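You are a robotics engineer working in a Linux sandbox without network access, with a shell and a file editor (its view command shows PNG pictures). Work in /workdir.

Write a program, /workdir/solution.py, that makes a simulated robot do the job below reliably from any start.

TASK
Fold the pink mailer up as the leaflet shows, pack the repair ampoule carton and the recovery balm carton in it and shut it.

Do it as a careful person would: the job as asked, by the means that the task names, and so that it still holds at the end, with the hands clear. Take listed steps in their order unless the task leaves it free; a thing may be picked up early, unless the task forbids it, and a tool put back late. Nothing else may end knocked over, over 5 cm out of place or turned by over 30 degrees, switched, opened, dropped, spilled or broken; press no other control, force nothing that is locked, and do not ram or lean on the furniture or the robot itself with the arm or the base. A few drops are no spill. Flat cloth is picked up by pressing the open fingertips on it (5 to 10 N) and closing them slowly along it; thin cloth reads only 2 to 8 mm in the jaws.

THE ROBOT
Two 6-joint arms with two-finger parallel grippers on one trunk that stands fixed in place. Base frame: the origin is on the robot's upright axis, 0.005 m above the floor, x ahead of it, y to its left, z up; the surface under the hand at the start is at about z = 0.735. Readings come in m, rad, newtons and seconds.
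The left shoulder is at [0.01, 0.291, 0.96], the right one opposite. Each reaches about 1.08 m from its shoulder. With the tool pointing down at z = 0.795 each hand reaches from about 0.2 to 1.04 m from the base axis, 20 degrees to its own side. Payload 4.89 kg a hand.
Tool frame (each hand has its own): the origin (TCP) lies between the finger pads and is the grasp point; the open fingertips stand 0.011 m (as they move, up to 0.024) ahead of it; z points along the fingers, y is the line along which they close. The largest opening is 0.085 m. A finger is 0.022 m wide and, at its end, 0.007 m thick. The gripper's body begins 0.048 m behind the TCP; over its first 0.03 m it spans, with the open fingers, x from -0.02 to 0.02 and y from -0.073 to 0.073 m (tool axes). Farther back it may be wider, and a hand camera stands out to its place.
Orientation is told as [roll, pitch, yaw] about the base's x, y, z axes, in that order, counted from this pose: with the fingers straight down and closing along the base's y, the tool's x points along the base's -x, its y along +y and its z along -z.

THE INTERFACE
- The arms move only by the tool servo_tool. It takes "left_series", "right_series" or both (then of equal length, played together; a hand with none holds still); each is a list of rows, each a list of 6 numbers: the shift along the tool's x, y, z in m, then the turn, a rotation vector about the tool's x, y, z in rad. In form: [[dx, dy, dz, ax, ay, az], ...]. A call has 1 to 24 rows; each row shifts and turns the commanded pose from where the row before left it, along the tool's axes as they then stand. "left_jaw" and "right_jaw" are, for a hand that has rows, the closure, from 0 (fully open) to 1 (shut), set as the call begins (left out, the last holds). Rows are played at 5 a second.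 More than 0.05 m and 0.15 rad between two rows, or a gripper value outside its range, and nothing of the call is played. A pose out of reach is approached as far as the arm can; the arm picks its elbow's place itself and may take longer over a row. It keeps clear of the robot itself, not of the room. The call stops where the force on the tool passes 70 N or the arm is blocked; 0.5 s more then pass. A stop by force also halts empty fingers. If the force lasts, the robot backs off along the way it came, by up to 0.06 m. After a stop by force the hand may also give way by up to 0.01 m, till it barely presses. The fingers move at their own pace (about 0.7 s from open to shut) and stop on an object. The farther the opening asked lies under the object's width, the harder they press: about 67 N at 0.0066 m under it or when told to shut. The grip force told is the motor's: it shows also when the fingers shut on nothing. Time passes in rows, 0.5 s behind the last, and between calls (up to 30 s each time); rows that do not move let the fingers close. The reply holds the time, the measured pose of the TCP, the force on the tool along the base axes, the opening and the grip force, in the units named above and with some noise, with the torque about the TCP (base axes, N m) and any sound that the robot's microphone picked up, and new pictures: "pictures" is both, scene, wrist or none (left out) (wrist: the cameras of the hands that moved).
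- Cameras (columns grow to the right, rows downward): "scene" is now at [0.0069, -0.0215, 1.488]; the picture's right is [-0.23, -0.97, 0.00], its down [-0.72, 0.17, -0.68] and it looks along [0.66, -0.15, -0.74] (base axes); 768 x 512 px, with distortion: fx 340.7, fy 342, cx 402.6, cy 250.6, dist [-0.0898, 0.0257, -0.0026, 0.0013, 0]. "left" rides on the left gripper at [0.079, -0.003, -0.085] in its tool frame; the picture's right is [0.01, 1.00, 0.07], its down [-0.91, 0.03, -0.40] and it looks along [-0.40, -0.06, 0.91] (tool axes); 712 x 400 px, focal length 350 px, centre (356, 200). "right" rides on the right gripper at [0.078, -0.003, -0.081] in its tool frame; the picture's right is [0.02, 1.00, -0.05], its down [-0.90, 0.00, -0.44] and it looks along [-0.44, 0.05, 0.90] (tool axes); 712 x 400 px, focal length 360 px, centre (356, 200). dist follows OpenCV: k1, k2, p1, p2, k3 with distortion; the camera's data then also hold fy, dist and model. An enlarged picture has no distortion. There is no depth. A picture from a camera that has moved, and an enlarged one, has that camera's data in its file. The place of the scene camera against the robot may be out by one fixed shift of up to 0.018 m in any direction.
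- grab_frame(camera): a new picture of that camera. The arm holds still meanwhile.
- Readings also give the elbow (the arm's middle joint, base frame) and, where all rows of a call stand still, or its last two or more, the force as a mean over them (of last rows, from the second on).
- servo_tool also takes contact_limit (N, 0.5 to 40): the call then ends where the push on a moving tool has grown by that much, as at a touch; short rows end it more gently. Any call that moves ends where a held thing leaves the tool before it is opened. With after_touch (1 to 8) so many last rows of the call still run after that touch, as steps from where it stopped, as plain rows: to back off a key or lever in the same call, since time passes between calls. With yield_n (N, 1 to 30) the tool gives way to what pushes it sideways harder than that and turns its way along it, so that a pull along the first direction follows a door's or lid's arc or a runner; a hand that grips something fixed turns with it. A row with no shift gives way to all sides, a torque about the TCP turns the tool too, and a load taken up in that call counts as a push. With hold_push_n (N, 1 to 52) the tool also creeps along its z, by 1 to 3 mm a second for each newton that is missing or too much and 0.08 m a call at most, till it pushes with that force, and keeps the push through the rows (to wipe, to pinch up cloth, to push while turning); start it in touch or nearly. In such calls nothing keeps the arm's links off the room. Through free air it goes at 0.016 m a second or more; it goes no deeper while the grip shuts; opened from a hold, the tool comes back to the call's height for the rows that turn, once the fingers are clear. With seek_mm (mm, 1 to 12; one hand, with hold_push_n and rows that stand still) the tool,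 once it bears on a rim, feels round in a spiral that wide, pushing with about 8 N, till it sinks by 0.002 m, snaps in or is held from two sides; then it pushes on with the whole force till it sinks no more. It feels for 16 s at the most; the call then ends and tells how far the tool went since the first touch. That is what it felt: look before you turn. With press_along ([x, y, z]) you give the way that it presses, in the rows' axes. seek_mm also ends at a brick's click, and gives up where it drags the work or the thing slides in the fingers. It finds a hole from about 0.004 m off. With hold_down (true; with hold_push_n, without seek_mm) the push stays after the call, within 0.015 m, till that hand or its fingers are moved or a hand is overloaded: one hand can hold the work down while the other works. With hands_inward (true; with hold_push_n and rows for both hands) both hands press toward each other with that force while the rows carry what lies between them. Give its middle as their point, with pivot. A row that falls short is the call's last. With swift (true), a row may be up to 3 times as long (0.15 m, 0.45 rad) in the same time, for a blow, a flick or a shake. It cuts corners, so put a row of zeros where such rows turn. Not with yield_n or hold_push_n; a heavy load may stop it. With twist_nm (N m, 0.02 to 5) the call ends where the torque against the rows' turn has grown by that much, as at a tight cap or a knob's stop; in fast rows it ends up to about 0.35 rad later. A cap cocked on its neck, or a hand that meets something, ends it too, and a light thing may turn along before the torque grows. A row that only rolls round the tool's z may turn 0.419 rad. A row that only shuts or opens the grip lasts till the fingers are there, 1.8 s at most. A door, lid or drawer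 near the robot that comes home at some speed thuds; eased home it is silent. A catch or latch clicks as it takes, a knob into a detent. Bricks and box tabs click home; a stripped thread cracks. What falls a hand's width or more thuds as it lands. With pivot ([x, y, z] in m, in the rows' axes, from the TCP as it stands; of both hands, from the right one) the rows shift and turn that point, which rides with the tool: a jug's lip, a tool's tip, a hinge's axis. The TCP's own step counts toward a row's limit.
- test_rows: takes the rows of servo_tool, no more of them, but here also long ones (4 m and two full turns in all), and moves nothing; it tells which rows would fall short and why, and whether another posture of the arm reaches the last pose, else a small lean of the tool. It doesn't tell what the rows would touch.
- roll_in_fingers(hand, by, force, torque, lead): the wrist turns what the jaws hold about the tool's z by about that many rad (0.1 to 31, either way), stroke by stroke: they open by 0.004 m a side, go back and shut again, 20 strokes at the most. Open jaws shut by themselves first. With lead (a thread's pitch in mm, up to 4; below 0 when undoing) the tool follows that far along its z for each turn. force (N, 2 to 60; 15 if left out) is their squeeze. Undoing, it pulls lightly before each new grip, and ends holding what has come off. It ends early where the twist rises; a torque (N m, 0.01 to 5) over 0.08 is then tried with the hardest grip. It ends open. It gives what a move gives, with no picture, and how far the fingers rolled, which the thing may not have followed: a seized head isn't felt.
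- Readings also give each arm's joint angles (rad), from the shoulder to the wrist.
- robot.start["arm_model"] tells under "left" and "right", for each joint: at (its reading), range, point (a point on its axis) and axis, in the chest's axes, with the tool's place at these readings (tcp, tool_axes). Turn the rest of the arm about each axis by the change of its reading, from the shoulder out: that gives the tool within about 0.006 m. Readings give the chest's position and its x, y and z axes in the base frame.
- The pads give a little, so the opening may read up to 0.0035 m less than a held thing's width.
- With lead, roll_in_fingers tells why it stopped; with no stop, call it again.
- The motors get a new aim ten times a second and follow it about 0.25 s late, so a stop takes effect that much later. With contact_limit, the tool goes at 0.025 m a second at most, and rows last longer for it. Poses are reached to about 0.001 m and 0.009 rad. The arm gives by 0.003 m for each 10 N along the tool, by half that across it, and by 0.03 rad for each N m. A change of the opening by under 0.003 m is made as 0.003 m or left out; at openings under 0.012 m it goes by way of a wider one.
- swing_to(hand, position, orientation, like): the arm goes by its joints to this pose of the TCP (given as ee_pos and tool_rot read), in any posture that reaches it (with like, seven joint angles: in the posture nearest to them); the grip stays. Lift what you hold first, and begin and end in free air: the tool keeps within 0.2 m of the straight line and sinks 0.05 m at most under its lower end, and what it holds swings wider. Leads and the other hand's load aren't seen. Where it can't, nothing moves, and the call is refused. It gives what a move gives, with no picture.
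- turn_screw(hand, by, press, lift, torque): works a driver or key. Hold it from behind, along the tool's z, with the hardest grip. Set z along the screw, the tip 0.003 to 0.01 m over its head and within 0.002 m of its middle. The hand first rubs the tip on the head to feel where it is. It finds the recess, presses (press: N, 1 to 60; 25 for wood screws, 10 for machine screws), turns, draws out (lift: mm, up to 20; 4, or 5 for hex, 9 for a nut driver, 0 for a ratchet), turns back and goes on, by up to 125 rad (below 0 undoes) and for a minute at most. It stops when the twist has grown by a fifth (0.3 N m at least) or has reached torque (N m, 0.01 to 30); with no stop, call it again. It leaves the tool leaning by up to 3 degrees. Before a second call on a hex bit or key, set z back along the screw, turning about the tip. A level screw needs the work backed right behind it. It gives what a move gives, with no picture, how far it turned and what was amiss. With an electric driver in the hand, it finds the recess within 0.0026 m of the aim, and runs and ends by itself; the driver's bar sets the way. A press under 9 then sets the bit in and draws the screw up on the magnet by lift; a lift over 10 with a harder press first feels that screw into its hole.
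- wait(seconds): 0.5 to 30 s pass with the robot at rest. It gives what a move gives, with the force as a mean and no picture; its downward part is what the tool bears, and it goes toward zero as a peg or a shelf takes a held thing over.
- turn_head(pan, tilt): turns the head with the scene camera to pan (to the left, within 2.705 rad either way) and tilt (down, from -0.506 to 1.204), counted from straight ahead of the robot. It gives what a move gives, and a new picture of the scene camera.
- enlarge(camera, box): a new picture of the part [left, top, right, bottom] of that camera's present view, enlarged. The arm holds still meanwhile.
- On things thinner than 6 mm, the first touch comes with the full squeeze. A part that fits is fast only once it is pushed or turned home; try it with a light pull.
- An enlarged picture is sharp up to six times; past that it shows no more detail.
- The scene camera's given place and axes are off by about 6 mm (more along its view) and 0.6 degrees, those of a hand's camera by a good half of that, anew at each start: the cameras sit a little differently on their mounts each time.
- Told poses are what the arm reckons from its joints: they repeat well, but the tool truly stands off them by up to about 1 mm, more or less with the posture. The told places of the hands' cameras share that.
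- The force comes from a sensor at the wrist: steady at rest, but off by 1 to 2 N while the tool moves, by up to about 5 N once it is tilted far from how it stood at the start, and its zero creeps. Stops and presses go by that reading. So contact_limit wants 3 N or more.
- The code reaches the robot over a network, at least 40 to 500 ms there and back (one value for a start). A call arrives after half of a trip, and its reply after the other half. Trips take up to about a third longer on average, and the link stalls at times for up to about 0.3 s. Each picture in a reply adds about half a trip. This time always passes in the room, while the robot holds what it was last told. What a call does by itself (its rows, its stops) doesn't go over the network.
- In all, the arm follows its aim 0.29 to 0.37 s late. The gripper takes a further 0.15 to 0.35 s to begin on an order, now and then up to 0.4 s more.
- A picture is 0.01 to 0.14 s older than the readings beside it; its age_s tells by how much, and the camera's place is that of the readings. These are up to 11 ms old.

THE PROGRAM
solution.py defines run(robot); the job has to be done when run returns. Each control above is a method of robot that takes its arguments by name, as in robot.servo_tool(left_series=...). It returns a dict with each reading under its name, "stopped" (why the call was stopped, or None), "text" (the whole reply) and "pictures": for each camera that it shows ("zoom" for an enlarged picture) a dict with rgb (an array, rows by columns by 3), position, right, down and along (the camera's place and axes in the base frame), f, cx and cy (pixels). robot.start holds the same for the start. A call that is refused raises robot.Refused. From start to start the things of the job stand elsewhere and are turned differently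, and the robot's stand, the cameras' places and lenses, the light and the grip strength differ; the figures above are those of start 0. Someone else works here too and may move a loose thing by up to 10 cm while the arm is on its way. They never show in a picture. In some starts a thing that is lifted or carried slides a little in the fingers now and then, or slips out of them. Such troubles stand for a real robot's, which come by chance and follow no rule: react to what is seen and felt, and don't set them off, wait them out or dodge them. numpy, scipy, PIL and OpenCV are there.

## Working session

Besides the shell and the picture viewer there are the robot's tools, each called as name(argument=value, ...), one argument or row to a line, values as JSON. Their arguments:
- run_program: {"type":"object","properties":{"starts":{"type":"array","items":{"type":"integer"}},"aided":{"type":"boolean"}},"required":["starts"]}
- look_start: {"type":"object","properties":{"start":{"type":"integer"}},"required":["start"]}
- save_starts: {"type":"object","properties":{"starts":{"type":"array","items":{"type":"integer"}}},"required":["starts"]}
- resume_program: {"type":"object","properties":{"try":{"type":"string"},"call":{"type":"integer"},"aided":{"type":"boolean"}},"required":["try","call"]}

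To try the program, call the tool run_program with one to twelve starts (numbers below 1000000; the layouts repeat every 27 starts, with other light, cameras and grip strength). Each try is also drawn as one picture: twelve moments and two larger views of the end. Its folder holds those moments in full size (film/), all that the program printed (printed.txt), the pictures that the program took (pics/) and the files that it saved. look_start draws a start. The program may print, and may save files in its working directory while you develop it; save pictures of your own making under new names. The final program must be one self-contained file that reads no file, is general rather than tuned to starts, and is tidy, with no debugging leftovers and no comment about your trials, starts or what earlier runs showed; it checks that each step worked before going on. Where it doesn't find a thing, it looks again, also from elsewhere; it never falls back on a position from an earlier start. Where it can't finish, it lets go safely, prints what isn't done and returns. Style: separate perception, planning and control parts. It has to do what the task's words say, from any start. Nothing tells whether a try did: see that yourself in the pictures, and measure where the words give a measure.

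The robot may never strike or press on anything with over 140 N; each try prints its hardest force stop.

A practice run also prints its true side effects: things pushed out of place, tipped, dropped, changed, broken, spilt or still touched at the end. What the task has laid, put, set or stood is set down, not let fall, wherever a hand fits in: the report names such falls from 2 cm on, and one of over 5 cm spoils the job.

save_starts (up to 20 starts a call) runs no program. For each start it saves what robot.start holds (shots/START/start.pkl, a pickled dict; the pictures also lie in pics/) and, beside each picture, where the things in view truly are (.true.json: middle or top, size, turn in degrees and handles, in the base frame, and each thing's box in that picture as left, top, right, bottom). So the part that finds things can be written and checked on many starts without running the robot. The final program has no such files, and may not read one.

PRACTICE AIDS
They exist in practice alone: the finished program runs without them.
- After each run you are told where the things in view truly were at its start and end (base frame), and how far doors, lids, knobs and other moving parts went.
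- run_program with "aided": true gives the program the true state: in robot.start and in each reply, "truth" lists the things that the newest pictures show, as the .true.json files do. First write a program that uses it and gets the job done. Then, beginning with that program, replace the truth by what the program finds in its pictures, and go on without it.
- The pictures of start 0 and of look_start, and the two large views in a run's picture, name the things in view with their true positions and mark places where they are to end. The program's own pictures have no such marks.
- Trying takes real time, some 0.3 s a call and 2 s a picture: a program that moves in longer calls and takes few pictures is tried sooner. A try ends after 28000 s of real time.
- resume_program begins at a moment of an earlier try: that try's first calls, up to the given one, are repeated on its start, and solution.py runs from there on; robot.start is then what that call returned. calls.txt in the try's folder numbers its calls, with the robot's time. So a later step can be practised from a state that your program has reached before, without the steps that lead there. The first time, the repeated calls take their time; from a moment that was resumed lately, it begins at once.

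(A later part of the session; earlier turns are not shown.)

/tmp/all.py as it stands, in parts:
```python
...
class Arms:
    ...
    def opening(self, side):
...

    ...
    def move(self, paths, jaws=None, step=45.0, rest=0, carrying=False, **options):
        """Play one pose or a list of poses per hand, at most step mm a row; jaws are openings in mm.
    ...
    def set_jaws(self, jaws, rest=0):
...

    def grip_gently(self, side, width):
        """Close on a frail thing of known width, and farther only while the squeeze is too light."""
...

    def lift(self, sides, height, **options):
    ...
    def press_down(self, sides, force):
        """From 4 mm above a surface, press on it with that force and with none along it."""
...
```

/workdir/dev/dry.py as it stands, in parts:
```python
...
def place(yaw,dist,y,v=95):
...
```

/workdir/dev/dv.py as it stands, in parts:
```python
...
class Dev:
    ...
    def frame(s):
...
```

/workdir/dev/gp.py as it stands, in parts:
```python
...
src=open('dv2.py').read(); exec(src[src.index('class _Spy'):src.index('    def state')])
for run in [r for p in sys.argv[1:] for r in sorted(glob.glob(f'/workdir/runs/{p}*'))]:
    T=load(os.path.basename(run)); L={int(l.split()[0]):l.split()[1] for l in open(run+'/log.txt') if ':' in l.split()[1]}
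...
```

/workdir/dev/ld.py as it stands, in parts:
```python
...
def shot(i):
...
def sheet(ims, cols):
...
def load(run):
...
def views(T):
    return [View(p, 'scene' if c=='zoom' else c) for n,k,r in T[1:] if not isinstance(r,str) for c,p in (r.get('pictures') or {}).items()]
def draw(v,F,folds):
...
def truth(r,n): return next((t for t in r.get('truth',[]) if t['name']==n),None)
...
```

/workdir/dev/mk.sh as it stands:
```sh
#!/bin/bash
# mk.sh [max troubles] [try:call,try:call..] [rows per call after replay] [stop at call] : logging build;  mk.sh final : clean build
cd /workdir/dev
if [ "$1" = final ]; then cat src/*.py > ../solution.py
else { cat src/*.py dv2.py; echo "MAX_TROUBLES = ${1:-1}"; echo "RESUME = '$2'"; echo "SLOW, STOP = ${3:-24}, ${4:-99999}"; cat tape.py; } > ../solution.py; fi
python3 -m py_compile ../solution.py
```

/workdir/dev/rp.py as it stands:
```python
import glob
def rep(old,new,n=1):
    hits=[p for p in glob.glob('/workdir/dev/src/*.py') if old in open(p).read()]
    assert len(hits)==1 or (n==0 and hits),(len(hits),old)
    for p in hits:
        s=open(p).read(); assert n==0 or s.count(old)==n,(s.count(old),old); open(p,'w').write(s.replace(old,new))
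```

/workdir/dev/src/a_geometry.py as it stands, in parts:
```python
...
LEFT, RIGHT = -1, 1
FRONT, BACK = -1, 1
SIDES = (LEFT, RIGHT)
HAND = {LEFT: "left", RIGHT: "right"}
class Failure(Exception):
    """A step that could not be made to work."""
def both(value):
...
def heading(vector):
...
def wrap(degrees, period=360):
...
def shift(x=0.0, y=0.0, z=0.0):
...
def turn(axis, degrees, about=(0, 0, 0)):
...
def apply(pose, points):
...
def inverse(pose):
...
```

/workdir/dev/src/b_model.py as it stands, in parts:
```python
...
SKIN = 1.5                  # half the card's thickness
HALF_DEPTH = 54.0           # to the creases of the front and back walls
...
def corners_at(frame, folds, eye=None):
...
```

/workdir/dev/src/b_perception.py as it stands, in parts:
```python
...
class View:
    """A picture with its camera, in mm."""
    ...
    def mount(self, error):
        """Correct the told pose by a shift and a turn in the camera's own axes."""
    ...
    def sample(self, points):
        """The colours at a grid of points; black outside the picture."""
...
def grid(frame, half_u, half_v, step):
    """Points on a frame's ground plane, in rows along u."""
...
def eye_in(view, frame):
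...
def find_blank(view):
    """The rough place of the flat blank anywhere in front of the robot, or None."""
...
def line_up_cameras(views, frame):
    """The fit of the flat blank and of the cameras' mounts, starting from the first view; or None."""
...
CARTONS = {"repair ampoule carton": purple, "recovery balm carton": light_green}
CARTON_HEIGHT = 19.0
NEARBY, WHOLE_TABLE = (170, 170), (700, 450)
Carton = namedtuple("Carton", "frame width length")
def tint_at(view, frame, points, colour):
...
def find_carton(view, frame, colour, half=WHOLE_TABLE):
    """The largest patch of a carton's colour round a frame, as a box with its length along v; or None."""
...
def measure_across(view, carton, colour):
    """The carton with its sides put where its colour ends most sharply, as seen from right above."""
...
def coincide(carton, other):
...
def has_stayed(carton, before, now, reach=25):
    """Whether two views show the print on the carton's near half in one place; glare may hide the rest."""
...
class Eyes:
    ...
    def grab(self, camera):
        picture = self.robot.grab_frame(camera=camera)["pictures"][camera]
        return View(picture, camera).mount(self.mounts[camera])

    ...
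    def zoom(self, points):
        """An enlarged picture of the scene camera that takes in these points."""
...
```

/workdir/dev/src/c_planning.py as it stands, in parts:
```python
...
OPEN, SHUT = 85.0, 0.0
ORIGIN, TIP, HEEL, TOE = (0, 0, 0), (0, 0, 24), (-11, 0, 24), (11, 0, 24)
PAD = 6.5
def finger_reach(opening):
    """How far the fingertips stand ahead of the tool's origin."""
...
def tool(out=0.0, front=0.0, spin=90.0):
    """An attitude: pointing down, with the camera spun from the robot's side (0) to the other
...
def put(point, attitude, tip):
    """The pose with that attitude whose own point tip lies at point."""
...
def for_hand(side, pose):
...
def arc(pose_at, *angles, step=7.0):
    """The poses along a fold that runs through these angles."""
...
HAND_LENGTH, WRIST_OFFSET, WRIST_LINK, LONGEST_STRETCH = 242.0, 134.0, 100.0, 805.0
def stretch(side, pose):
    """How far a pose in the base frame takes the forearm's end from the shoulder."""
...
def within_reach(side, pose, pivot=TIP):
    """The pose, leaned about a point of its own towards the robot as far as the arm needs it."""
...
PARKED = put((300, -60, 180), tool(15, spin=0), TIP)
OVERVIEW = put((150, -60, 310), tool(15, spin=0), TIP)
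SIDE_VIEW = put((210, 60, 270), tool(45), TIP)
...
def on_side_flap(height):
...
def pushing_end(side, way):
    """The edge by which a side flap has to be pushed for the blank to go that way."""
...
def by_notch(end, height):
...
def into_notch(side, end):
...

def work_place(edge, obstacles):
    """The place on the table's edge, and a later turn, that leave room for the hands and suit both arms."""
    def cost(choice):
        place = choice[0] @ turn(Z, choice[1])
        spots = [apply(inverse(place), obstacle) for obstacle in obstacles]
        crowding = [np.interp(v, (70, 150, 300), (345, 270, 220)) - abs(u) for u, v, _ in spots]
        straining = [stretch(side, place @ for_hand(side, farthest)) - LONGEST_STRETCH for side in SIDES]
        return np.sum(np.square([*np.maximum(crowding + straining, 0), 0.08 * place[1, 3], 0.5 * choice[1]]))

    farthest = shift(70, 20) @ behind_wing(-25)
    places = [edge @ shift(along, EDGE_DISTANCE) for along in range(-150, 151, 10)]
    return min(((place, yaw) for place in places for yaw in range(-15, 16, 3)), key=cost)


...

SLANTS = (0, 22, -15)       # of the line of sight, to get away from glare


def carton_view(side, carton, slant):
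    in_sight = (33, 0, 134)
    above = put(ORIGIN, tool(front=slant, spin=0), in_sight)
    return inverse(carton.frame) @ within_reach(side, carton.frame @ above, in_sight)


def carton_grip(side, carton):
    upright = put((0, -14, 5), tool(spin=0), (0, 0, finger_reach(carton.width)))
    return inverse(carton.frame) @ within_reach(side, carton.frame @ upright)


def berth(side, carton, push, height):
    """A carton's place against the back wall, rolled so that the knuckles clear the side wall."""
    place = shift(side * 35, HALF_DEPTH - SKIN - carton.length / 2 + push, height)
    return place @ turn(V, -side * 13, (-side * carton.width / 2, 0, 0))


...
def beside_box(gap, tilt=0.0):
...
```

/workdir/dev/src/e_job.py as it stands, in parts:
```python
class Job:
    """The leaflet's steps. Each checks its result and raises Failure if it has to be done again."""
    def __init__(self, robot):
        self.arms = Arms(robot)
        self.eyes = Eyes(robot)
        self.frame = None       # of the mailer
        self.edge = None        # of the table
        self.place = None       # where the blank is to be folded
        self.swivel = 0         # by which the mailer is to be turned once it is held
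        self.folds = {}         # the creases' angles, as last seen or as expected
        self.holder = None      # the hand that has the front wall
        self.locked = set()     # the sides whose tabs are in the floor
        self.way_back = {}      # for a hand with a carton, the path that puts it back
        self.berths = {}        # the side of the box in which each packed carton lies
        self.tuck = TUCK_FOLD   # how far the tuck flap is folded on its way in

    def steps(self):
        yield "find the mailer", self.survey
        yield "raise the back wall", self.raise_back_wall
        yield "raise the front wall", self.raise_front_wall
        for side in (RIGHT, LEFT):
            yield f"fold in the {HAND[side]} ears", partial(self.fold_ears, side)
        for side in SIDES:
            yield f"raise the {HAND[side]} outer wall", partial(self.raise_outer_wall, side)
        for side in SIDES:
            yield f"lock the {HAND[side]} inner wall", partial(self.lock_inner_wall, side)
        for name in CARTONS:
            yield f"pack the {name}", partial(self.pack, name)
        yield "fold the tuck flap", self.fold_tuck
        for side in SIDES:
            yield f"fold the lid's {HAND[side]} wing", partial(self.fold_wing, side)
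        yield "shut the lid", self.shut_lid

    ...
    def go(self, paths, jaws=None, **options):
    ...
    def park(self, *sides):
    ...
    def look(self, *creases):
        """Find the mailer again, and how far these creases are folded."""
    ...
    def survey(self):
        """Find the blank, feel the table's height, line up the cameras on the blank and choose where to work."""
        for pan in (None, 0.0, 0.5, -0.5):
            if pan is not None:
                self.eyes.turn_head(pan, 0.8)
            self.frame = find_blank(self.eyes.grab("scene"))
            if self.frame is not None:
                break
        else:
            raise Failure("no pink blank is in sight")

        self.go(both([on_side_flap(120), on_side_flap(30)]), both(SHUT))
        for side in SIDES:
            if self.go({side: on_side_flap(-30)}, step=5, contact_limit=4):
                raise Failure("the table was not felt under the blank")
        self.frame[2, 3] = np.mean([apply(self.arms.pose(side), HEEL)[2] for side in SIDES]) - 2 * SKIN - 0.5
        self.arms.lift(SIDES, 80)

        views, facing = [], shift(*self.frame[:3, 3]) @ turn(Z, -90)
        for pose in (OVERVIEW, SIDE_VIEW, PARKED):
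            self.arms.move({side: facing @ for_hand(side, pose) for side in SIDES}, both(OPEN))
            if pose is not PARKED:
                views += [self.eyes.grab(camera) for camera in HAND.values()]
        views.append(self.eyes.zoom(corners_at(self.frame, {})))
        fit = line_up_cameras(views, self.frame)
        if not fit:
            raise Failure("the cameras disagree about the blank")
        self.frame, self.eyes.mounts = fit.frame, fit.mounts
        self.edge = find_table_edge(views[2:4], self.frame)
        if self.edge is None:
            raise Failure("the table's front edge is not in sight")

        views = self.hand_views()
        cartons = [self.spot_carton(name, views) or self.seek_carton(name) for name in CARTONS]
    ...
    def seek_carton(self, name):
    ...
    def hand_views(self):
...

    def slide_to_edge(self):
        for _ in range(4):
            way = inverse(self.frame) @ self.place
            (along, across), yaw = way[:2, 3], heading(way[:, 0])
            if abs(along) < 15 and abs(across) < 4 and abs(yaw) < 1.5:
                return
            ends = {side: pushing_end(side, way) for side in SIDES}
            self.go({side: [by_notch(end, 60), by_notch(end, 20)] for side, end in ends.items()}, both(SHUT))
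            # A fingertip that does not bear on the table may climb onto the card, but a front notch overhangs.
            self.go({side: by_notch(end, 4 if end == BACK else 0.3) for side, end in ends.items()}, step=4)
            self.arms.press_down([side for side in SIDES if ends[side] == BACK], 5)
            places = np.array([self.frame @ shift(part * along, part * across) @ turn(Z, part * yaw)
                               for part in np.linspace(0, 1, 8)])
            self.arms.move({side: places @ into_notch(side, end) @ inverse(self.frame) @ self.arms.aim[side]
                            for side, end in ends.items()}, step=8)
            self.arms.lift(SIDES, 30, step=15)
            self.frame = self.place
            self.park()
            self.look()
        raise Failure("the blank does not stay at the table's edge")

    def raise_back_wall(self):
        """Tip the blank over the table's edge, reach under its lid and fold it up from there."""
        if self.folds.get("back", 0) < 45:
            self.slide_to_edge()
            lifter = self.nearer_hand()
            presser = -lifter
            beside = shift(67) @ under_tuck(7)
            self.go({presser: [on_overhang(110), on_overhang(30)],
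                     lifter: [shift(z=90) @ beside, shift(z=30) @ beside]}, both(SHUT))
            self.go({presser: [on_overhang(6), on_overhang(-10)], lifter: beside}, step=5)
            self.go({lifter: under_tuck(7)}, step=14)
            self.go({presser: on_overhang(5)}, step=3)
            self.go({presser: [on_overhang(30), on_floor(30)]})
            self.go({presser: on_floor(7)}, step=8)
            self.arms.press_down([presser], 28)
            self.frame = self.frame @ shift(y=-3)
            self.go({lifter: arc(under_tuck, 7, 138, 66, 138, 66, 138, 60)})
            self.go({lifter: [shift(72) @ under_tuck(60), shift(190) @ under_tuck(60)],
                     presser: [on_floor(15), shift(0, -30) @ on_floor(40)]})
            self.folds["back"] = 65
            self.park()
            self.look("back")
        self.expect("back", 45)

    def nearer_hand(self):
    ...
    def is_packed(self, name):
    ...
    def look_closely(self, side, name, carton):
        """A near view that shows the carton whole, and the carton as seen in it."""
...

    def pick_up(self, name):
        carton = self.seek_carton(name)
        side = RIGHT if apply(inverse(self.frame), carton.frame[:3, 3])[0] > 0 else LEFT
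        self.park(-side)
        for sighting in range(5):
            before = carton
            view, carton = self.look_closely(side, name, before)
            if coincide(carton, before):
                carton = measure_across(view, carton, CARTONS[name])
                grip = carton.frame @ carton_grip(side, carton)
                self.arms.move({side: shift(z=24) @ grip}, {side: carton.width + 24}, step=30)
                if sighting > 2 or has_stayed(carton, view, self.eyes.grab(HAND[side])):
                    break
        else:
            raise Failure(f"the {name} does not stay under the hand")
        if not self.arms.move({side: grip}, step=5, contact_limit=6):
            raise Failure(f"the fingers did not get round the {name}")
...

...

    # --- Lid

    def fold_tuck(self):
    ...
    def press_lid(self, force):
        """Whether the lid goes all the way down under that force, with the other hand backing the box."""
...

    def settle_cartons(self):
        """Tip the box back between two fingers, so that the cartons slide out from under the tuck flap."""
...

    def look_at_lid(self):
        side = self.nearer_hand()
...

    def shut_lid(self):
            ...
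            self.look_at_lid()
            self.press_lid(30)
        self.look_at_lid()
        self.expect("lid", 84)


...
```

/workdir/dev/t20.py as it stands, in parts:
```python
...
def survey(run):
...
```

resume_program(
  try="074_start17",
  call=267,
  aided=true,
)

```text
start 17: the program ran to its end; ended at 673 s after 6 calls; force stops 0; side effects: care box front is still touched; picture: runs/075_start17/film.png
truly, at the start (base frame, m): pink mailer middle [0.724, 0.033, 0.733], turned -50.0 degrees; repair ampoule carton middle [0.72, 0.389, 0.742], turned -77.0 degrees; pink mailer inside top [0.727, 0.035, 0.735], turned -50.0 degrees; recovery balm carton middle [0.864, -0.208, 0.742], turned -70.0 degrees; pink mailer left inner wall middle [0.601, 0.179, 0.733], turned to 0.0 degrees (shut 90.0, open 0.0); pink mailer left wall top middle [0.623, 0.153, 0.733], turned to 0.0 degrees (shut 90.0, open 0.0); pink mailer left outer wall middle [0.645, 0.127, 0.733], turned to -0.0 degrees (shut 90.0, open 0.0); pink mailer left back ear middle [0.717, 0.172, 0.733], turned to 0.0 degrees (shut 90.0, open 0.0); pink mailer left lid wing middle [0.788, 0.22, 0.733], turned to 0.0 degrees (shut 90.0, open 0.0); pink mailer left front ear middle [0.588, 0.064, 0.733], turned to -0.0 degrees (shut 90.0, open 0.0); pink mailer right front ear middle [0.731, -0.107, 0.733], turned to -0.0 degrees (shut 90.0, open 0.0); pink mailer back wall middle [0.789, 0.088, 0.733], turned to -0.0 degrees (shut 90.0, open 0.0); pink mailer front wall middle [0.658, -0.022, 0.733], turned to 0.0 degrees (shut 90.0, open 0.0); pink mailer lid middle [0.854, 0.141, 0.733], turned to -0.0 degrees (shut 90.0, open 0.0); pink mailer right outer wall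 middle [0.802, -0.061, 0.733], turned to -0.0 degrees (shut 90.0, open 0.0); pink mailer tuck flap middle [0.915, 0.193, 0.733], turned to -0.0 degrees (shut 90.0, open 0.0)
truly, at the end (base frame, m): pink mailer middle [0.671, 0.018, 0.733], turned -80.0 degrees; repair ampoule carton middle [0.669, 0.054, 0.745], turned -80.0 degrees; pink mailer inside top [0.675, 0.019, 0.735], turned -80.0 degrees; recovery balm carton middle [0.677, -0.013, 0.745], turned -81.0 degrees; pink mailer front wall middle [0.618, 0.009, 0.765], turned to 90.0 degrees (shut 90.0, open 0.0); pink mailer left front ear middle [0.625, 0.099, 0.763], turned to 89.5 degrees (shut 90.0, open 0.0); pink mailer left wall top middle [0.655, 0.105, 0.796], turned to 92.9 degrees (shut 90.0, open 0.0); pink mailer left inner wall middle [0.656, 0.101, 0.765], turned to 86.4 degrees (shut 90.0, open 0.0); pink mailer left outer wall middle [0.654, 0.108, 0.765], turned to 89.6 degrees (shut 90.0, open 0.0); pink mailer left back ear middle [0.684, 0.11, 0.763], turned to 89.5 degrees (shut 90.0, open 0.0); pink mailer left lid wing middle [0.688, 0.1, 0.849], turned to 96.4 degrees (shut 90.0, open 0.0); pink mailer back wall middle [0.724, 0.028, 0.765], turned to 90.3 degrees (shut 90.0, open 0.0); pink mailer lid middle [0.724, 0.028, 0.849], turned to -1.0 degrees (shut 90.0, open 0.0); pink mailer right front ear middle [0.657, -0.073, 0.764], turned to 89.5 degrees (shut 90.0, open 0.0); pink mailer right inner wall middle [0.686, -0.064, 0.765], turned to 85.9 degrees (shut 90.0, open 0.0); pink mailer right wall top middle [0.686, -0.068, 0.796], turned to 93.5 degrees (shut 90.0, open 0.0)
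truly, parts that move: pink mailer left inner wall turns from 90 (shut) to 0 (open) degrees: 0 at the start, 0 to 110.8 on the way, 86.4 at the end; pink mailer left wall top turns from 90 (shut) to 0 (open) degrees: 0 at the start, 0 to 99.5 on the way, 92.9 at the end; pink mailer left outer wall turns from 90 (shut) to 0 (open) degrees: -0 at the start, -0.1 to 93.7 on the way, 89.6 at the end; pink mailer left back ear turns from 90 (shut) to 0 (open) degrees: 0 at the start, 0 to 142.2 on the way, 89.5 at the end; pink mailer left lid wing turns from 90 (shut) to 0 (open) degrees: 0 at the start, -0.7 to 172 on the way, 96.4 at the end; pink mailer left front ear turns from 90 (shut) to 0 (open) degrees: -0 at the start, -0 to 144.3 on the way, 89.5 at the end; pink mailer right front ear turns from 90 (shut) to 0 (open) degrees: -0 at the start, -0 to 143.6 on the way, 89.5 at the end; pink mailer back wall turns from 90 (shut) to 0 (open) degrees: -0 at the start, -0.6 to 103 on the way, 90.3 at the end
start [ 1.7 -1.4 -0.7] 2.8 box [ 0.8 -0.3  2.6] -80.0 0 lid -1.0 [(array([-34.8,   4.1,  12. ]), -79.0), (array([31.6,  0.5, 12. ]), -82.0)] 439 False
20 [ 1.  -0.5 -2.2] 2.8 box [ 0.6  3.8 21.6] -80.0 20 lid -1.0 [(array([-34.1,   4.5,  11.2]), -79.0), (array([32.3,  0.4, 11.9]), -82.0)] 507 False
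28 [ 1.3 -0.8 -2.8] 2.8 box [ 1.1  6.7 28.6] -80.0 28 lid -1.0 [(array([-34.8,   5.2,  11.8]), -79.0), (array([31.5,  0.3, 11.5]), -82.0)] 539 False
34 [ 0.8 -0.7 -2.8] 2.8 box [ 0.7  9.8 33.6] -80.0 34 lid -1.0 [(array([-34.8,   4.5,  11.5]), -79.0), (array([31.6,  0.4, 11.2]), -81.0)] 567 False
40 [ 1.2 -1.1 -3.3] 2.8 box [ 0.4 13.9 37.6] -80.0 40 lid -1.0 [(array([-35.7,   4.1,  11.3]), -79.0), (array([31.8,  0.7, 11. ]), -81.0)] 596 False
46 [ 1.5 -0.5 -3. ] 2.8 box [ 0.1 18.1 41.6] -80.0 47 lid -1.0 [(array([-35.6,   4.8,  11. ]), -80.0), (array([32. , -0. , 11.7]), -81.0)] 625 False
0 [ 1.1 -1.1 -0.6] 2.8 box [ 0.8 -0.3  2.6] -80.0 0 lid -1.0 [(array([-35.8,   4.3,  12. ]), -80.0), (array([31.6,  0.5, 12. ]), -81.0)] 439 False
```

save_starts(
  starts=[12,13,14,15,16,17,18,19,20,21],
)

```text
shots/12: start.pkl, pics/000_scene.true.json, pics/000_right.true.json, pics/000_left.true.json
shots/13: start.pkl, pics/000_scene.true.json, pics/000_right.true.json, pics/000_left.true.json
shots/14: start.pkl, pics/000_scene.true.json, pics/000_right.true.json, pics/000_left.true.json
shots/15: start.pkl, pics/000_scene.true.json, pics/000_right.true.json, pics/000_left.true.json
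shots/16: start.pkl, pics/000_scene.true.json, pics/000_right.true.json, pics/000_left.true.json
shots/17: start.pkl, pics/000_scene.true.json, pics/000_right.true.json, pics/000_left.true.json
shots/18: start.pkl, pics/000_scene.true.json, pics/000_right.true.json, pics/000_left.true.json
shots/19: start.pkl, pics/000_scene.true.json, pics/000_right.true.json, pics/000_left.true.json
shots/20: start.pkl, pics/000_scene.true.json, pics/000_right.true.json, pics/000_left.true.json
shots/21: start.pkl, pics/000_scene.true.json, pics/000_right.true.json, pics/000_left.true.json
```

```bash
cd /workdir/dev; ./mk.sh final; cat > t23.py <<'E'
from ld import *
for i in range(22):
    try: s,T,F=shot(i)
    except Exception as e: print(i,e); continue
    print(i,[(1000*np.array(T[n]['size'])) if n in T else None for n in [*CARTONS,'pink mailer']])
E
python3 t23.py
```

```text
0 [array([48., 93., 18.]), array([41., 97., 19.]), array([181., 108.,   3.])]
1 [array([49., 96., 19.]), array([ 42., 101.,  19.]), array([181., 108.,   3.])]
2 [array([43., 84., 18.]), array([38., 90., 19.]), array([181., 108.,   3.])]
3 [array([43., 84., 20.]), array([42., 99., 19.]), array([181., 108.,   3.])]
4 [array([45., 89., 19.]), array([42., 99., 18.]), array([181., 108.,   3.])]
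5 [array([46., 89., 18.]), array([ 42., 100.,  19.]), array([181., 108.,   3.])]
6 [array([49., 95., 20.]), array([40., 94., 18.]), array([181., 108.,   3.])]
7 [array([47., 92., 19.]), array([41., 96., 20.]), array([181., 108.,   3.])]
8 [array([46., 90., 20.]), array([39., 92., 18.]), array([181., 108.,   3.])]
9 [array([49., 96., 20.]), array([38., 90., 20.]), array([181., 108.,   3.])]
10 [array([46., 90., 20.]), array([41., 96., 18.]), array([181., 108.,   3.])]
11 [array([44., 87., 19.]), array([38., 91., 18.]), array([181., 108.,   3.])]
12 [array([49., 95., 20.]), array([39., 92., 18.]), array([181., 108.,   3.])]
13 [array([44., 85., 19.]), array([42., 99., 19.]), array([181., 108.,   3.])]
14 [array([47., 92., 20.]), array([39., 93., 20.]), array([181., 108.,   3.])]
15 [array([47., 91., 20.]), array([37., 88., 20.]), array([181., 108.,   3.])]
16 [array([48., 95., 18.]), array([38., 91., 19.]), array([181., 108.,   3.])]
17 [array([48., 94., 20.]), array([ 43., 103.,  19.]), array([181., 108.,   3.])]
18 [array([46., 89., 18.]), array([41., 97., 18.]), array([181., 108.,   3.])]
19 [array([44., 86., 19.]), array([ 42., 100.,  18.]), array([181., 108.,   3.])]
20 [array([44., 86., 19.]), array([39., 92., 20.]), array([181., 108.,   3.])]
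21 [array([48., 95., 20.]), array([39., 92., 18.]), array([181., 108.,   3.])]
```

```bash
cd /workdir/dev; cat > t24.py <<'E'
# collects close views of cartons (with the mounts that the survey found) -> close.pkl
from ld import *
import os
class Fake:
    class Refused(Exception): pass
    def __init__(s,T): s.T=T; s.i=0; s.start=T[0][2]
    def __getattr__(s,name):
        def call(**k):
            s.i+=1; assert s.T[s.i][0]==name,(s.i,name); return s.T[s.i][2]
        return call
def one(run):
    T=load(run); job=Job(Fake(T))
    try: job.survey()
    except Exception as e: print(run,repr(e))
    if job.edge is None: return []
    S=shot(int(run.split('start')[1])%27)[1]; out=[]
    for i,(nm,k,r) in enumerate(T):
        if nm!='grab_frame' or i<100 or k['camera']=='scene': continue
        v=View(r['pictures'][k['camera']],k['camera']).mount(job.eyes.mounts[k['camera']])
        for n in CARTONS:
            t=truth(r,n)
            if not t: continue
            F=shift(*1000*np.array(t['centre'][:2]),job.frame[2,3])@turn(Z,wrap(t['yaw']+90,180)-90); e=eye_in(v,F)
            if 190<np.linalg.norm(e)<255 and abs(e[0])<60 and np.linalg.norm(np.array(t['centre'][:2])*1000-job.place[:2,3])>150:
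                out.append((run,i,n,dict(vars(v),rgb=v.rgb.astype('u1')),F,1000*np.array(S[n]['size'])))
    return out
from multiprocessing import Pool
runs=[os.path.basename(r) for p in ('067','068','073') for r in sorted(glob.glob(f'/workdir/runs/{p}*'))]
with Pool(2) as p: R=sum(p.map(one,runs),[])
pickle.dump(R,open('close.pkl','wb')); print(len(R))
E
timeout 550 python3 t24.py
cat > t25.py <<'E'
from ld import *
def spread(view, frame, size, other, colour):
    step, half = 0.2, size / 2 + 6
    rim = int(9 / step)
    points = grid(frame @ shift(z=CARTON_HEIGHT), half, 0.35 * other, step)
    rise = ndimage.gaussian_filter1d(tint_at(view, frame, points, colour).mean(0), 4, order=1)
    across = step * np.arange(len(rise)) - half
    return across[:rim][rise[:rim].argmax()], across[-rim:][rise[-rim:].argmin()]
ims=[]
for run,i,n,d,F,size in pickle.load(open('close.pkl','rb')):
    v=View.__new__(View); vars(v).update(d); v.rgb=np.float32(v.rgb)
    c=find_carton(v,F,CARTONS[n],NEARBY)
    if not c: print(run,i,n[:4],'none'); continue
    m=measure_across(v,c,CARTONS[n]); e=eye_in(v,F)
    print(run[:3]+run[-3:],i,n[:4],size,'eye',e.round(),f'len {c.length-size[1]:+.1f} w {m.width-size[0]:+.1f}')
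    if 'balm' in n: ims.append(v.sample(grid(c.frame@shift(z=19),32,66,0.5))[::-1])
sheet(ims[:20],10)
E
python3 t25.py
```

```text
57
067t29 175 repa [43. 84. 18.] eye [ -2. -45. 214.] len -2.9 w -0.6
067t29 195 reco [38. 90. 19.] eye [-21. -45. 222.] len -0.5 w -0.4
067t29 204 reco [38. 90. 19.] eye [ -9. -48. 222.] len -1.4 w -0.6
067t29 206 reco [38. 90. 19.] eye [  4. -57. 222.] len -1.9 w -0.4
067t33 173 repa [49. 95. 20.] eye [ -9. -35. 216.] len -2.0 w -1.0
067t33 193 reco [40. 94. 18.] eye [ -5. -51. 216.] len -1.5 w -0.6
067t34 171 repa [47. 92. 19.] eye [  3. -43. 218.] len -1.9 w -0.6
067t34 191 reco [41. 96. 20.] eye [ -1. -51. 217.] len -0.8 w -0.4
067t35 172 repa [46. 90. 20.] eye [ -9. -39. 209.] len -1.5 w -0.6
067t35 192 reco [39. 92. 18.] eye [  5. -51. 224.] len -1.0 w -0.2
067t36 176 repa [49. 96. 20.] eye [ -3. -58. 214.] len -2.7 w -0.6
067t36 196 reco [38. 90. 20.] eye [  7. -49. 216.] len -0.7 w +0.0
067t37 180 repa [46. 90. 20.] eye [ -4. -32. 207.] len -2.0 w -0.6
067t37 200 reco [41. 96. 18.] eye [  0. -42. 215.] len -0.5 w -0.6
067t38 179 repa [44. 87. 19.] eye [ -0. -42. 208.] len -1.2 w +0.8
067t38 191 repa [44. 87. 19.] eye [  0. -42. 209.] len -2.0 w +0.8
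067t38 203 repa [44. 87. 19.] eye [  0. -43. 209.] len -1.1 w +1.0
067t38 215 repa [44. 87. 19.] eye [ -0. -43. 209.] len -1.4 w +0.8
067t57 181 repa [43. 84. 20.] eye [  9. -36. 210.] len -0.8 w +0.0
067t57 201 reco [42. 99. 19.] eye [  0. -71. 209.] len -1.2 w -0.6
067t57 210 reco [42. 99. 19.] eye [  1. -70. 211.] len -1.1 w -0.6
067t57 219 reco [42. 99. 19.] eye [  2. -70. 210.] len -1.6 w -0.8
067t57 228 reco [42. 99. 19.] eye [ -0. -71. 209.] len -1.7 w -0.6
068t35 177 repa [46. 90. 20.] eye [ -7. -40. 207.] len -2.0 w -0.6
068t35 183 repa [46. 90. 20.] eye [-10. -45. 207.] len -2.2 w -0.6
068t35 203 reco [39. 92. 18.] eye [ -8. -70. 225.] len -1.7 w +0.0
068t35 205 reco [39. 92. 18.] eye [  7. -49. 223.] len -1.5 w -0.2
068t38 182 repa [44. 87. 19.] eye [  0. -42. 209.] len -1.3 w +0.8
068t38 202 reco [38. 91. 18.] eye [  8. -51. 217.] len -2.7 w -0.8
068t55 182 repa [49. 96. 19.] eye [  5. -44. 220.] len -0.7 w +0.0
068t55 202 reco [ 42. 101.  19.] eye [ -1. -55. 216.] len -1.7 w +0.2
068t57 182 repa [43. 84. 20.] eye [  9. -37. 208.] len -1.5 w +0.0
068t57 203 reco [42. 99. 19.] eye [  1. -71. 210.] len -1.7 w -0.8
068t61 177 repa [47. 92. 19.] eye [  5. -43. 214.] len -0.8 w +0.2
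068t61 197 reco [41. 96. 20.] eye [ -1. -48. 215.] len -0.7 w -0.2
068t64 176 repa [46. 90. 20.] eye [  4. -42. 218.] len -0.9 w -0.4
068t64 196 reco [41. 96. 18.] eye [ -1. -45. 212.] len -1.0 w -0.4
073t15 179 repa [47. 91. 20.] eye [ 16. -35. 211.] len -0.5 w -0.6
073t15 181 repa [47. 91. 20.] eye [ -1. -42. 211.] len -0.5 w -0.8
073t15 201 reco [37. 88. 20.] eye [ -0. -46. 222.] len -0.3 w +0.2
073t39 182 repa [49. 95. 20.] eye [  5. -46. 219.] len -1.5 w -0.8
073t39 202 reco [39. 92. 18.] eye [  4. -42. 217.] len -0.9 w -0.2
073t40 184 repa [44. 85. 19.] eye [ -1. -35. 217.] len -0.7 w -0.6
073t40 190 repa [44. 85. 19.] eye [ -5. -40. 217.] len -1.0 w -0.6
073t40 210 reco [42. 99. 19.] eye [ -6. -22. 214.] len -3.0 w -0.4
073t41 180 repa [47. 92. 20.] eye [ 16. -81. 203.] len -5.1 w -0.4
073t41 203 reco [39. 93. 20.] eye [  2. -49. 220.] len -1.3 w +0.4
073t43 186 repa [48. 95. 18.] eye [  3. -43. 218.] len -3.5 w -0.4
073t43 206 reco [38. 91. 19.] eye [ -2. -42. 219.] len -1.5 w +0.4
073t43 223 reco [38. 91. 19.] eye [ -1. -42. 220.] len -1.5 w +0.4
073t56 176 repa [43. 84. 18.] eye [  4. -48. 223.] len -2.5 w -0.8
073t56 196 reco [38. 90. 19.] eye [-12. -35. 217.] len -0.5 w +0.2
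073t56 198 reco [38. 90. 19.] eye [  2. -47. 217.] len -0.3 w +0.2
073t58 188 repa [45. 89. 19.] eye [  0. -50. 209.] len -3.1 w -0.6
073t58 210 reco [42. 99. 18.] eye [  2. -39. 213.] len -5.0 w -0.2
073t59 175 repa [46. 89. 18.] eye [ -4. -38. 219.] len -2.5 w -1.2
073t59 195 reco [ 42. 100.  19.] eye [ -2. -51. 217.] len -1.4 w +0.0
```

View /workdir/pics/m.png

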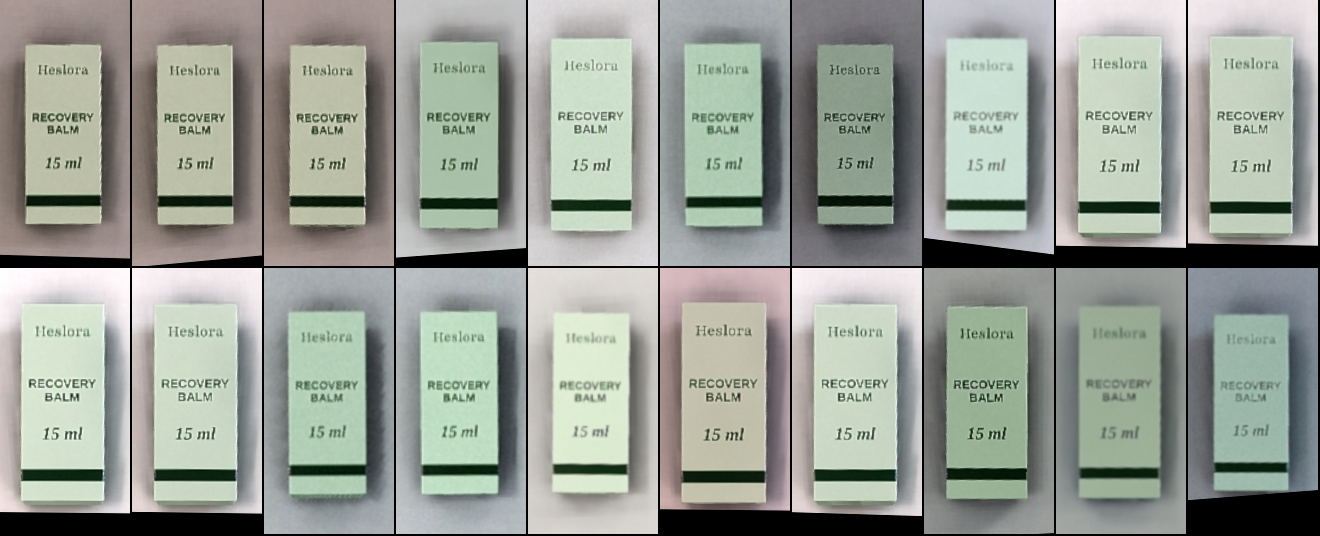

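```bash
cd /workdir/dev; cat > r.py <<'E'
from rp import rep
rep('''def measure_across(view, carton, colour):
    """The carton with its sides put where its colour ends most sharply, as seen from right above."""
    step, half = 0.2, carton.width / 2 + 6
    rim = int(9 / step)
    points = grid(carton.frame @ shift(z=CARTON_HEIGHT), half, 0.35 * carton.length, step)
    rise = ndimage.gaussian_filter1d(tint_at(view, carton.frame, points, colour).mean(0), 4, order=1)
    across = step * np.arange(len(rise)) - half
    left, right = across[:rim][rise[:rim].argmax()], across[-rim:][rise[-rim:].argmin()]
    return Carton(carton.frame @ shift((left + right) / 2), right - left, carton.length)
''','''def measure(view, carton, colour):
    """The carton with its sides and ends put where its colour ends most sharply, as seen from right above."""
    def span(yaw, size, breadth):
        step, half = 0.2, size / 2 + 6
        rim = int(9 / step)
        points = grid(carton.frame @ shift(z=CARTON_HEIGHT) @ turn(Z, yaw), half, 0.35 * breadth, step)
        rise = ndimage.gaussian_filter1d(tint_at(view, carton.frame, points, colour).mean(0), 4, order=1)
        places = step * np.arange(len(rise)) - half
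        low, high = places[:rim][rise[:rim].argmax()], places[-rim:][rise[-rim:].argmin()]
        return (low + high) / 2, high - low

    across, width = span(0, carton.width, carton.length)
    along, length = span(90, carton.length, carton.width)
    return Carton(carton.frame @ shift(across, along), width, length)
''')
rep('measure_across(','measure(')
E
python3 r.py; cat > t25.py <<'E'
from ld import *
ims=[];O={}
for run,i,n,d,F,size in pickle.load(open('close.pkl','rb')):
    v=View.__new__(View); vars(v).update(d); v.rgb=np.float32(v.rgb)
    c=find_carton(v,F,CARTONS[n],NEARBY)
    m=measure(v,c,CARTONS[n]); e=eye_in(v,F)
    O.setdefault(n,[]).append(f'{run[-2:]}:{m.length-size[1]:+.1f}/{(inverse(F)@m.frame)[1,3]+(m.length-size[1])/2:+.1f}({(inverse(F)@c.frame)[1,3]+(c.length-size[1])/2:+.1f})')
    if abs(m.length-size[1])>1.7 or abs(c.length-size[1])>3: ims.append(v.sample(grid(c.frame@shift(z=19),32,66,0.5))[::-1])
for n in O: print(n,*O[n])
sheet(ims[:20],10)
E
python3 t25.py
```

```text
repair ampoule carton 29:-1.2/-1.2(-1.5) 33:-0.6/-1.1(-1.5) 34:-0.8/-0.4(-0.5) 35:-1.0/+0.3(+0.3) 36:-0.2/+0.3(+0.0) 37:-0.8/-0.7(-0.9) 38:-0.6/-0.8(-0.6) 38:-0.6/-0.6(-1.0) 38:-0.4/-0.5(-0.6) 38:-0.4/-0.4(-0.7) 57:-0.4/-0.6(-0.4) 35:-0.8/+0.2(+0.0) 35:-0.6/+0.9(+0.5) 38:-0.6/-0.1(-0.2) 55:+0.0/-0.7(-0.8) 57:-0.4/-0.9(-1.0) 61:-0.6/+1.6(+2.0) 64:-0.2/+0.2(+0.3) 15:-0.4/+0.4(+0.7) 15:-0.4/+0.4(+0.7) 39:+0.2/-0.8(-1.5) 40:-0.2/+0.6(+0.7) 40:-0.2/+1.0(+1.0) 41:+0.0/+0.3(+0.2) 43:-2.0/-0.7(-1.0) 56:-0.8/-2.1(-2.0) 58:-1.4/-2.1(-2.0) 59:-1.2/-0.4(-0.5)
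recovery balm carton 29:-0.2/-0.3(-0.0) 29:-0.2/-0.2(+0.0) 29:+0.0/-0.5(-0.4) 33:-0.4/+0.7(+1.0) 34:+0.2/+0.0(+0.2) 35:+0.0/+0.1(+0.5) 36:+0.0/-0.2(+0.1) 37:+0.2/+0.4(+0.5) 57:+1.4/+1.1(+1.5) 57:+1.6/+1.2(+1.5) 57:+1.6/+1.2(+1.0) 57:+1.4/+1.1(+1.0) 35:+1.6/+0.3(+0.0) 35:+0.0/+0.6(+0.5) 38:-0.8/-0.6(-0.5) 55:-0.6/-0.2(-0.1) 57:+1.6/+1.1(+1.0) 61:+0.4/+0.9(+1.0) 64:+0.6/+0.9(+0.5) 15:+0.8/+0.5(+0.4) 39:-0.2/+0.3(+0.5) 40:-2.4/+0.3(+0.5) 41:+0.2/-0.7(-1.0) 43:-0.6/+0.4(+0.5) 43:-0.4/+0.3(+0.0) 56:+0.4/+0.9(+1.0) 56:+0.4/+0.7(+1.0) 58:-4.4/+0.0(+0.0) 59:-0.6/-0.4(-0.4)
```

View /workdir/pics/m.png

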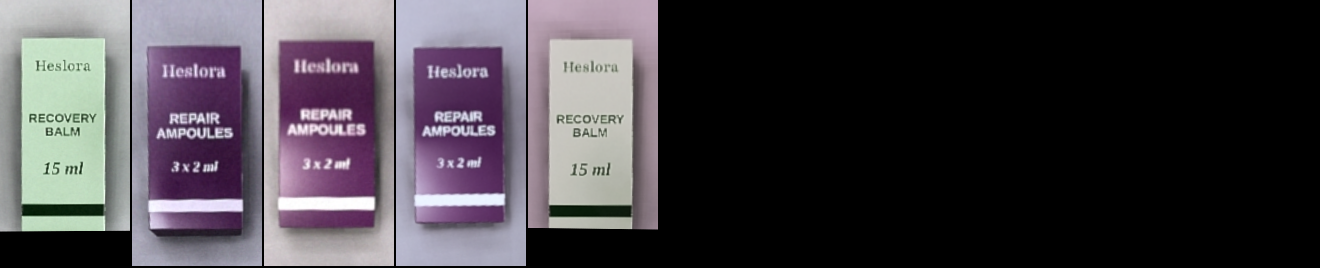

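```bash
cd /workdir/dev; cp old/src_074/*.py src/; cat > r.py <<'E'
from rp import rep
# --- planning: cartons
rep('''SLANTS = (0, 22, -15)       # of the line of sight, to get away from glare
''','''SLANTS = (0, 22, -15)       # of the line of sight, to get away from glare
LONGEST_CROSSWISE = 98.5    # a carton that looks longer may leave no room for the tuck flap
DIP = 15.0                  # of a carton going in lengthwise
''')
rep('in_sight = (33, 0, 134)','in_sight = (20, 0, 134)')
rep('''def carton_grip(side, carton):
    upright = put((0, -14, 5), tool(spin=0), (0, 0, finger_reach(carton.width)))
    return inverse(carton.frame) @ within_reach(side, carton.frame @ upright)


def berth(side, carton, push, height):
    """A carton's place against the back wall, rolled so that the knuckles clear the side wall."""
    place = shift(side * 35, HALF_DEPTH - SKIN - carton.length / 2 + push, height)
    return place @ turn(V, -side * 13, (-side * carton.width / 2, 0, 0))
''','''def carton_grip(side, carton, lengthwise):
    point, lean = ((0, 20 - carton.length / 2, 7), DIP) if lengthwise else ((0, -14, 5), 0)
    wanted = put(point, tool(front=lean, spin=0), (0, 0, finger_reach(carton.width)))
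    return inverse(carton.frame) @ within_reach(side, carton.frame @ wanted)


def against_back_wall(side, carton, push, height):
    """A carton's place crosswise, rolled so that the knuckles clear the side wall."""
    place = shift(side * 35, HALF_DEPTH - SKIN - carton.length / 2 + push, height)
    return place @ turn(V, -side * 13, (-side * carton.width / 2, 0, 0))


def along_front_wall(side, carton, gap, height):
    """A carton's place lengthwise, its free end dipped, as the knuckles have to stay above the walls."""
    place = shift(side * 5, SKIN - HALF_DEPTH + PAD + gap + carton.width / 2, height) @ turn(Z, side * 90)
    return place @ turn(U, -DIP, (0, carton.length / 2, 0))


def ways_in(side, carton, lengthwise):
    """A carton's paths into the box, to be tried in turn: two places above the rim, then down to the floor.

    Light pushes on the lid and on the walls line the box up on the way.
    """
    if lengthwise:
        place = partial(along_front_wall, side, carton)
        return [[place(gap, 74), place(gap, 48), place(gap, 30), place(snug, 28), place(snug, 3)]
                for gap, snug in ((6, 1.5), (10, -1.5), (3, 4))]
    place = partial(against_back_wall, side, carton)
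    return [[place(4, 72), place(push, 72), place(push, 55), place(snug, 40), place(snug, 1)]
            for push, snug in ((1, 3), (-1.5, 3), (4, 4), (8, 8))]


def way_to_box(hand, start, end, lengthwise):
    """A carton's path, low over the table until it is beside the box."""
    beside = [shift(hand * 230, -25, height) @ turn(Z, hand * 90 * lengthwise) for height in (12, 85)]
    return [start, shift(z=12) @ start, *beside, shift(0, -29, 13) @ end, shift(0, -12, 2) @ end]
''')
# --- job: cartons
s=open('src/e_job.py').read()
a=s.index('    def pick_up(self, name):'); b=s.index('    # --- Lid\n')
s=s[:a]+'''    def sightings(self, name):
        """Yields the hand, its view and the carton, whenever that lies where the hand went to look."""
        carton = self.seek_carton(name)
        side = RIGHT if apply(inverse(self.frame), carton.frame[:3, 3])[0] > 0 else LEFT
        self.park(-side)
        for _ in range(6):
            before = carton
            view, carton = self.look_closely(side, name, before)
            if coincide(carton, before):
                yield side, view, measure_across(view, carton, CARTONS[name])
        raise Failure(f"the {name} does not stay under the hand")

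    def size_up_cartons(self):
        sights = [next(self.sightings(name)) for name in CARTONS]
        self.lengthwise = any(carton.length > LONGEST_CROSSWISE for _, _, carton in sights)

    def pick_up(self, name):
        for count, (side, view, carton) in enumerate(self.sightings(name)):
            grip = carton_grip(side, carton, self.lengthwise)
            self.arms.move({side: shift(z=24) @ carton.frame @ grip}, {side: carton.width + 24}, step=30)
            if count > 1 or has_stayed(carton, view, self.eyes.grab(HAND[side])):
                break
        if not self.arms.move({side: carton.frame @ grip}, step=5, contact_limit=6):
            raise Failure(f"the fingers did not get round the {name}")
        if not self.arms.grip_gently(side, carton.width):
            raise Failure(f"the fingers closed beside the {name}")
        return side, carton, grip

    def lay_in(self, name):
        hand, carton, grip = self.pick_up(name)
        taken = [side for other, side in self.berths.items() if other != name]
        side = self.berths[name] = -taken[0] if taken and not self.lengthwise else hand

        def holding(places):
            return self.frame @ np.array(places) @ grip

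        ways = ways_in(side, carton, self.lengthwise)
        route = holding(way_to_box(hand, inverse(self.frame) @ carton.frame, ways[0][0], self.lengthwise))
        self.way_back = {hand: route[::-1]}
        self.arms.move({hand: route}, step=30, carrying=True)
        for way in ways:
            self.arms.move({hand: holding(way[:2])}, step=5, carrying=True)
            self.arms.move({hand: holding(way[2:])}, step=5, carrying=True, contact_limit=4)
            if self.arms.pose(hand)[2, 3] < holding(way[-1])[2, 3] + 17:
                break
        else:
            raise Failure(f"the {name} did not go down to the box's floor")
        self.way_back = {}
        self.arms.set_jaws({hand: self.arms.opening(hand) + 6})
        self.arms.move({hand: holding([shift(z=24) @ way[-1], shift(0, -3, 79) @ way[-1]])}, step=20)
        self.park()
        self.look()

    def settle_cartons(self):
        """Tip the box back between two fingers, so that the cartons slide to its back wall."""
        self.go(both([shift(z=80) @ beside_box(25), beside_box(12)]), both(SHUT))
        self.go(both([beside_box(-3.5), *arc(partial(beside_box, -3.5), 0, 40, 0), beside_box(8)]), step=4)
        self.park()
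        self.look()

    def pack(self, name):
        if not (name in self.berths and self.is_packed(name)):
            self.lay_in(name)
        if self.lengthwise:
            self.settle_cartons()
        if not self.is_packed(name):
            raise Failure(f"the {name} is not to be seen in the box")

'''+s[b:]
a=s.rindex('    def settle_cartons(self):'); b=s.index('    def look_at_lid(self):')
s=s[:a]+s[b:]
open('src/e_job.py','w').write(s)
rep('''        self.berths = {}        #''','''        self.lengthwise = None  # whether the cartons are to lie along the box rather than across it
        self.berths = {}        #''')
rep('''        for name in CARTONS:
            yield f"pack''','''        yield "size up the cartons", self.size_up_cartons
        for name in CARTONS:
            yield f"pack''')
rep('''            self.press_lid(30)
''','''            if not self.press_lid(30):
                raise Failure("the lid does not go all the way down")
''')
# --- survey from the robot's side
rep('''            self.frame = find_blank(self.eyes.grab("scene"))
            if self.frame is not None:
''','''            rough = find_blank(self.eyes.grab("scene"))
            if rough is not None:
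''')
rep('''        self.go(both([on_side_flap(120), on_side_flap(30)]), both(SHUT))
''','''        self.frame = shift(*rough[:3, 3]) @ turn(Z, -90)
        self.go(both([on_side_flap(120), on_side_flap(30)]), both(SHUT))
''')
rep('on_side_flap','on_blank',0)
rep('''        self.frame[2, 3] = np.mean([apply(self.arms.pose(side), HEEL)[2] for side in SIDES]) - 2 * SKIN - 0.5
''','''        felt = np.mean([apply(self.arms.pose(side), HEEL)[2] for side in SIDES])
        self.frame[2, 3] = rough[2, 3] = felt - 2 * SKIN - 0.5
''')
rep('''        views, facing = [], shift(*self.frame[:3, 3]) @ turn(Z, -90)
        for pose in (OVERVIEW, SIDE_VIEW, PARKED):
            self.arms.move({side: facing @ for_hand(side, pose) for side in SIDES}, both(OPEN))
            if pose is not PARKED:
                views += [self.eyes.grab(camera) for camera in HAND.values()]
        views.append(self.eyes.zoom(corners_at(self.frame, {})))
        fit = line_up_cameras(views, self.frame)
''','''        views = []
        for pose in (OVERVIEW, SIDE_VIEW):
            self.go(both(pose), both(OPEN))
            views += self.hand_views()
        self.go(both(PARKED))
        views.append(self.eyes.zoom(corners_at(rough, {})))
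        fit = line_up_cameras(views, rough)
''')
# --- far notch
s=open('src/e_job.py').read()
a=s.index('    def slide_to_edge(self):'); b=s.index('    def raise_back_wall(self):')
s=s[:a]+'''    def push_blank(self, way, notches):
        """Slide the blank that way, each of these hands pushing in a notch on the side given for it."""
        ends = {hand: pushing_end(side, way) for hand, side in notches.items()}

        def by_its_notch(hand, height):
            return self.frame @ for_hand(notches[hand], by_notch(ends[hand], height))

        self.arms.move({hand: [by_its_notch(hand, 60), by_its_notch(hand, 20)] for hand in ends}, both(SHUT))
        # A fingertip that does not bear on the table may climb onto the card, but a front notch overhangs.
        self.arms.move({hand: by_its_notch(hand, 4 if end == BACK else 0.3) for hand, end in ends.items()}, step=4)
        self.arms.press_down([hand for hand, end in ends.items() if end == BACK], 5)
        places = np.array([self.frame @ shift(*part * way[:2, 3]) @ turn(Z, part * heading(way[:, 0]))
                           for part in np.linspace(0, 1, 8)])
        self.arms.move({hand: places @ into_notch(side, ends[hand]) @ inverse(self.frame) @ self.arms.aim[hand]
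                        for hand, side in notches.items()}, step=8)
        self.arms.lift(notches, 30, step=15)
        self.frame = places[-1]
        self.park()
        self.look()

    def slide_to_edge(self):
        for _ in range(5):
            way = inverse(self.frame) @ self.place
            if abs(way[0, 3]) < 15 and abs(way[1, 3]) < 4 and abs(heading(way[:, 0])) < 1.5:
                return
            near = self.nearer_hand()
            if notch_too_far(-near, self.frame):
                self.push_blank(drawn_in(-near), {near: -near})
            else:
                self.push_blank(way, {side: side for side in SIDES})
        raise Failure("the blank does not stay at the table's edge")

'''+s[b:]
open('src/e_job.py','w').write(s)
rep('''def work_place(edge, obstacles):''','''def notch_too_far(side, frame):
    """Whether leaning does not bring that side's own hand to the notch behind its side flap."""
    return stretch(side, frame @ for_hand(side, by_notch(BACK, 0))) > LONGEST_STRETCH + 95


def drawn_in(side):
    """How the blank moves when a single finger draws that side forward."""
    return turn(Z, -side * 18, (-side * 108, 45, 0))


def work_place(edge, obstacles):''')
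E
python3 r.py && ./mk.sh 2 && awk 'length>120' src/*.py
```

```text
(no output)
```

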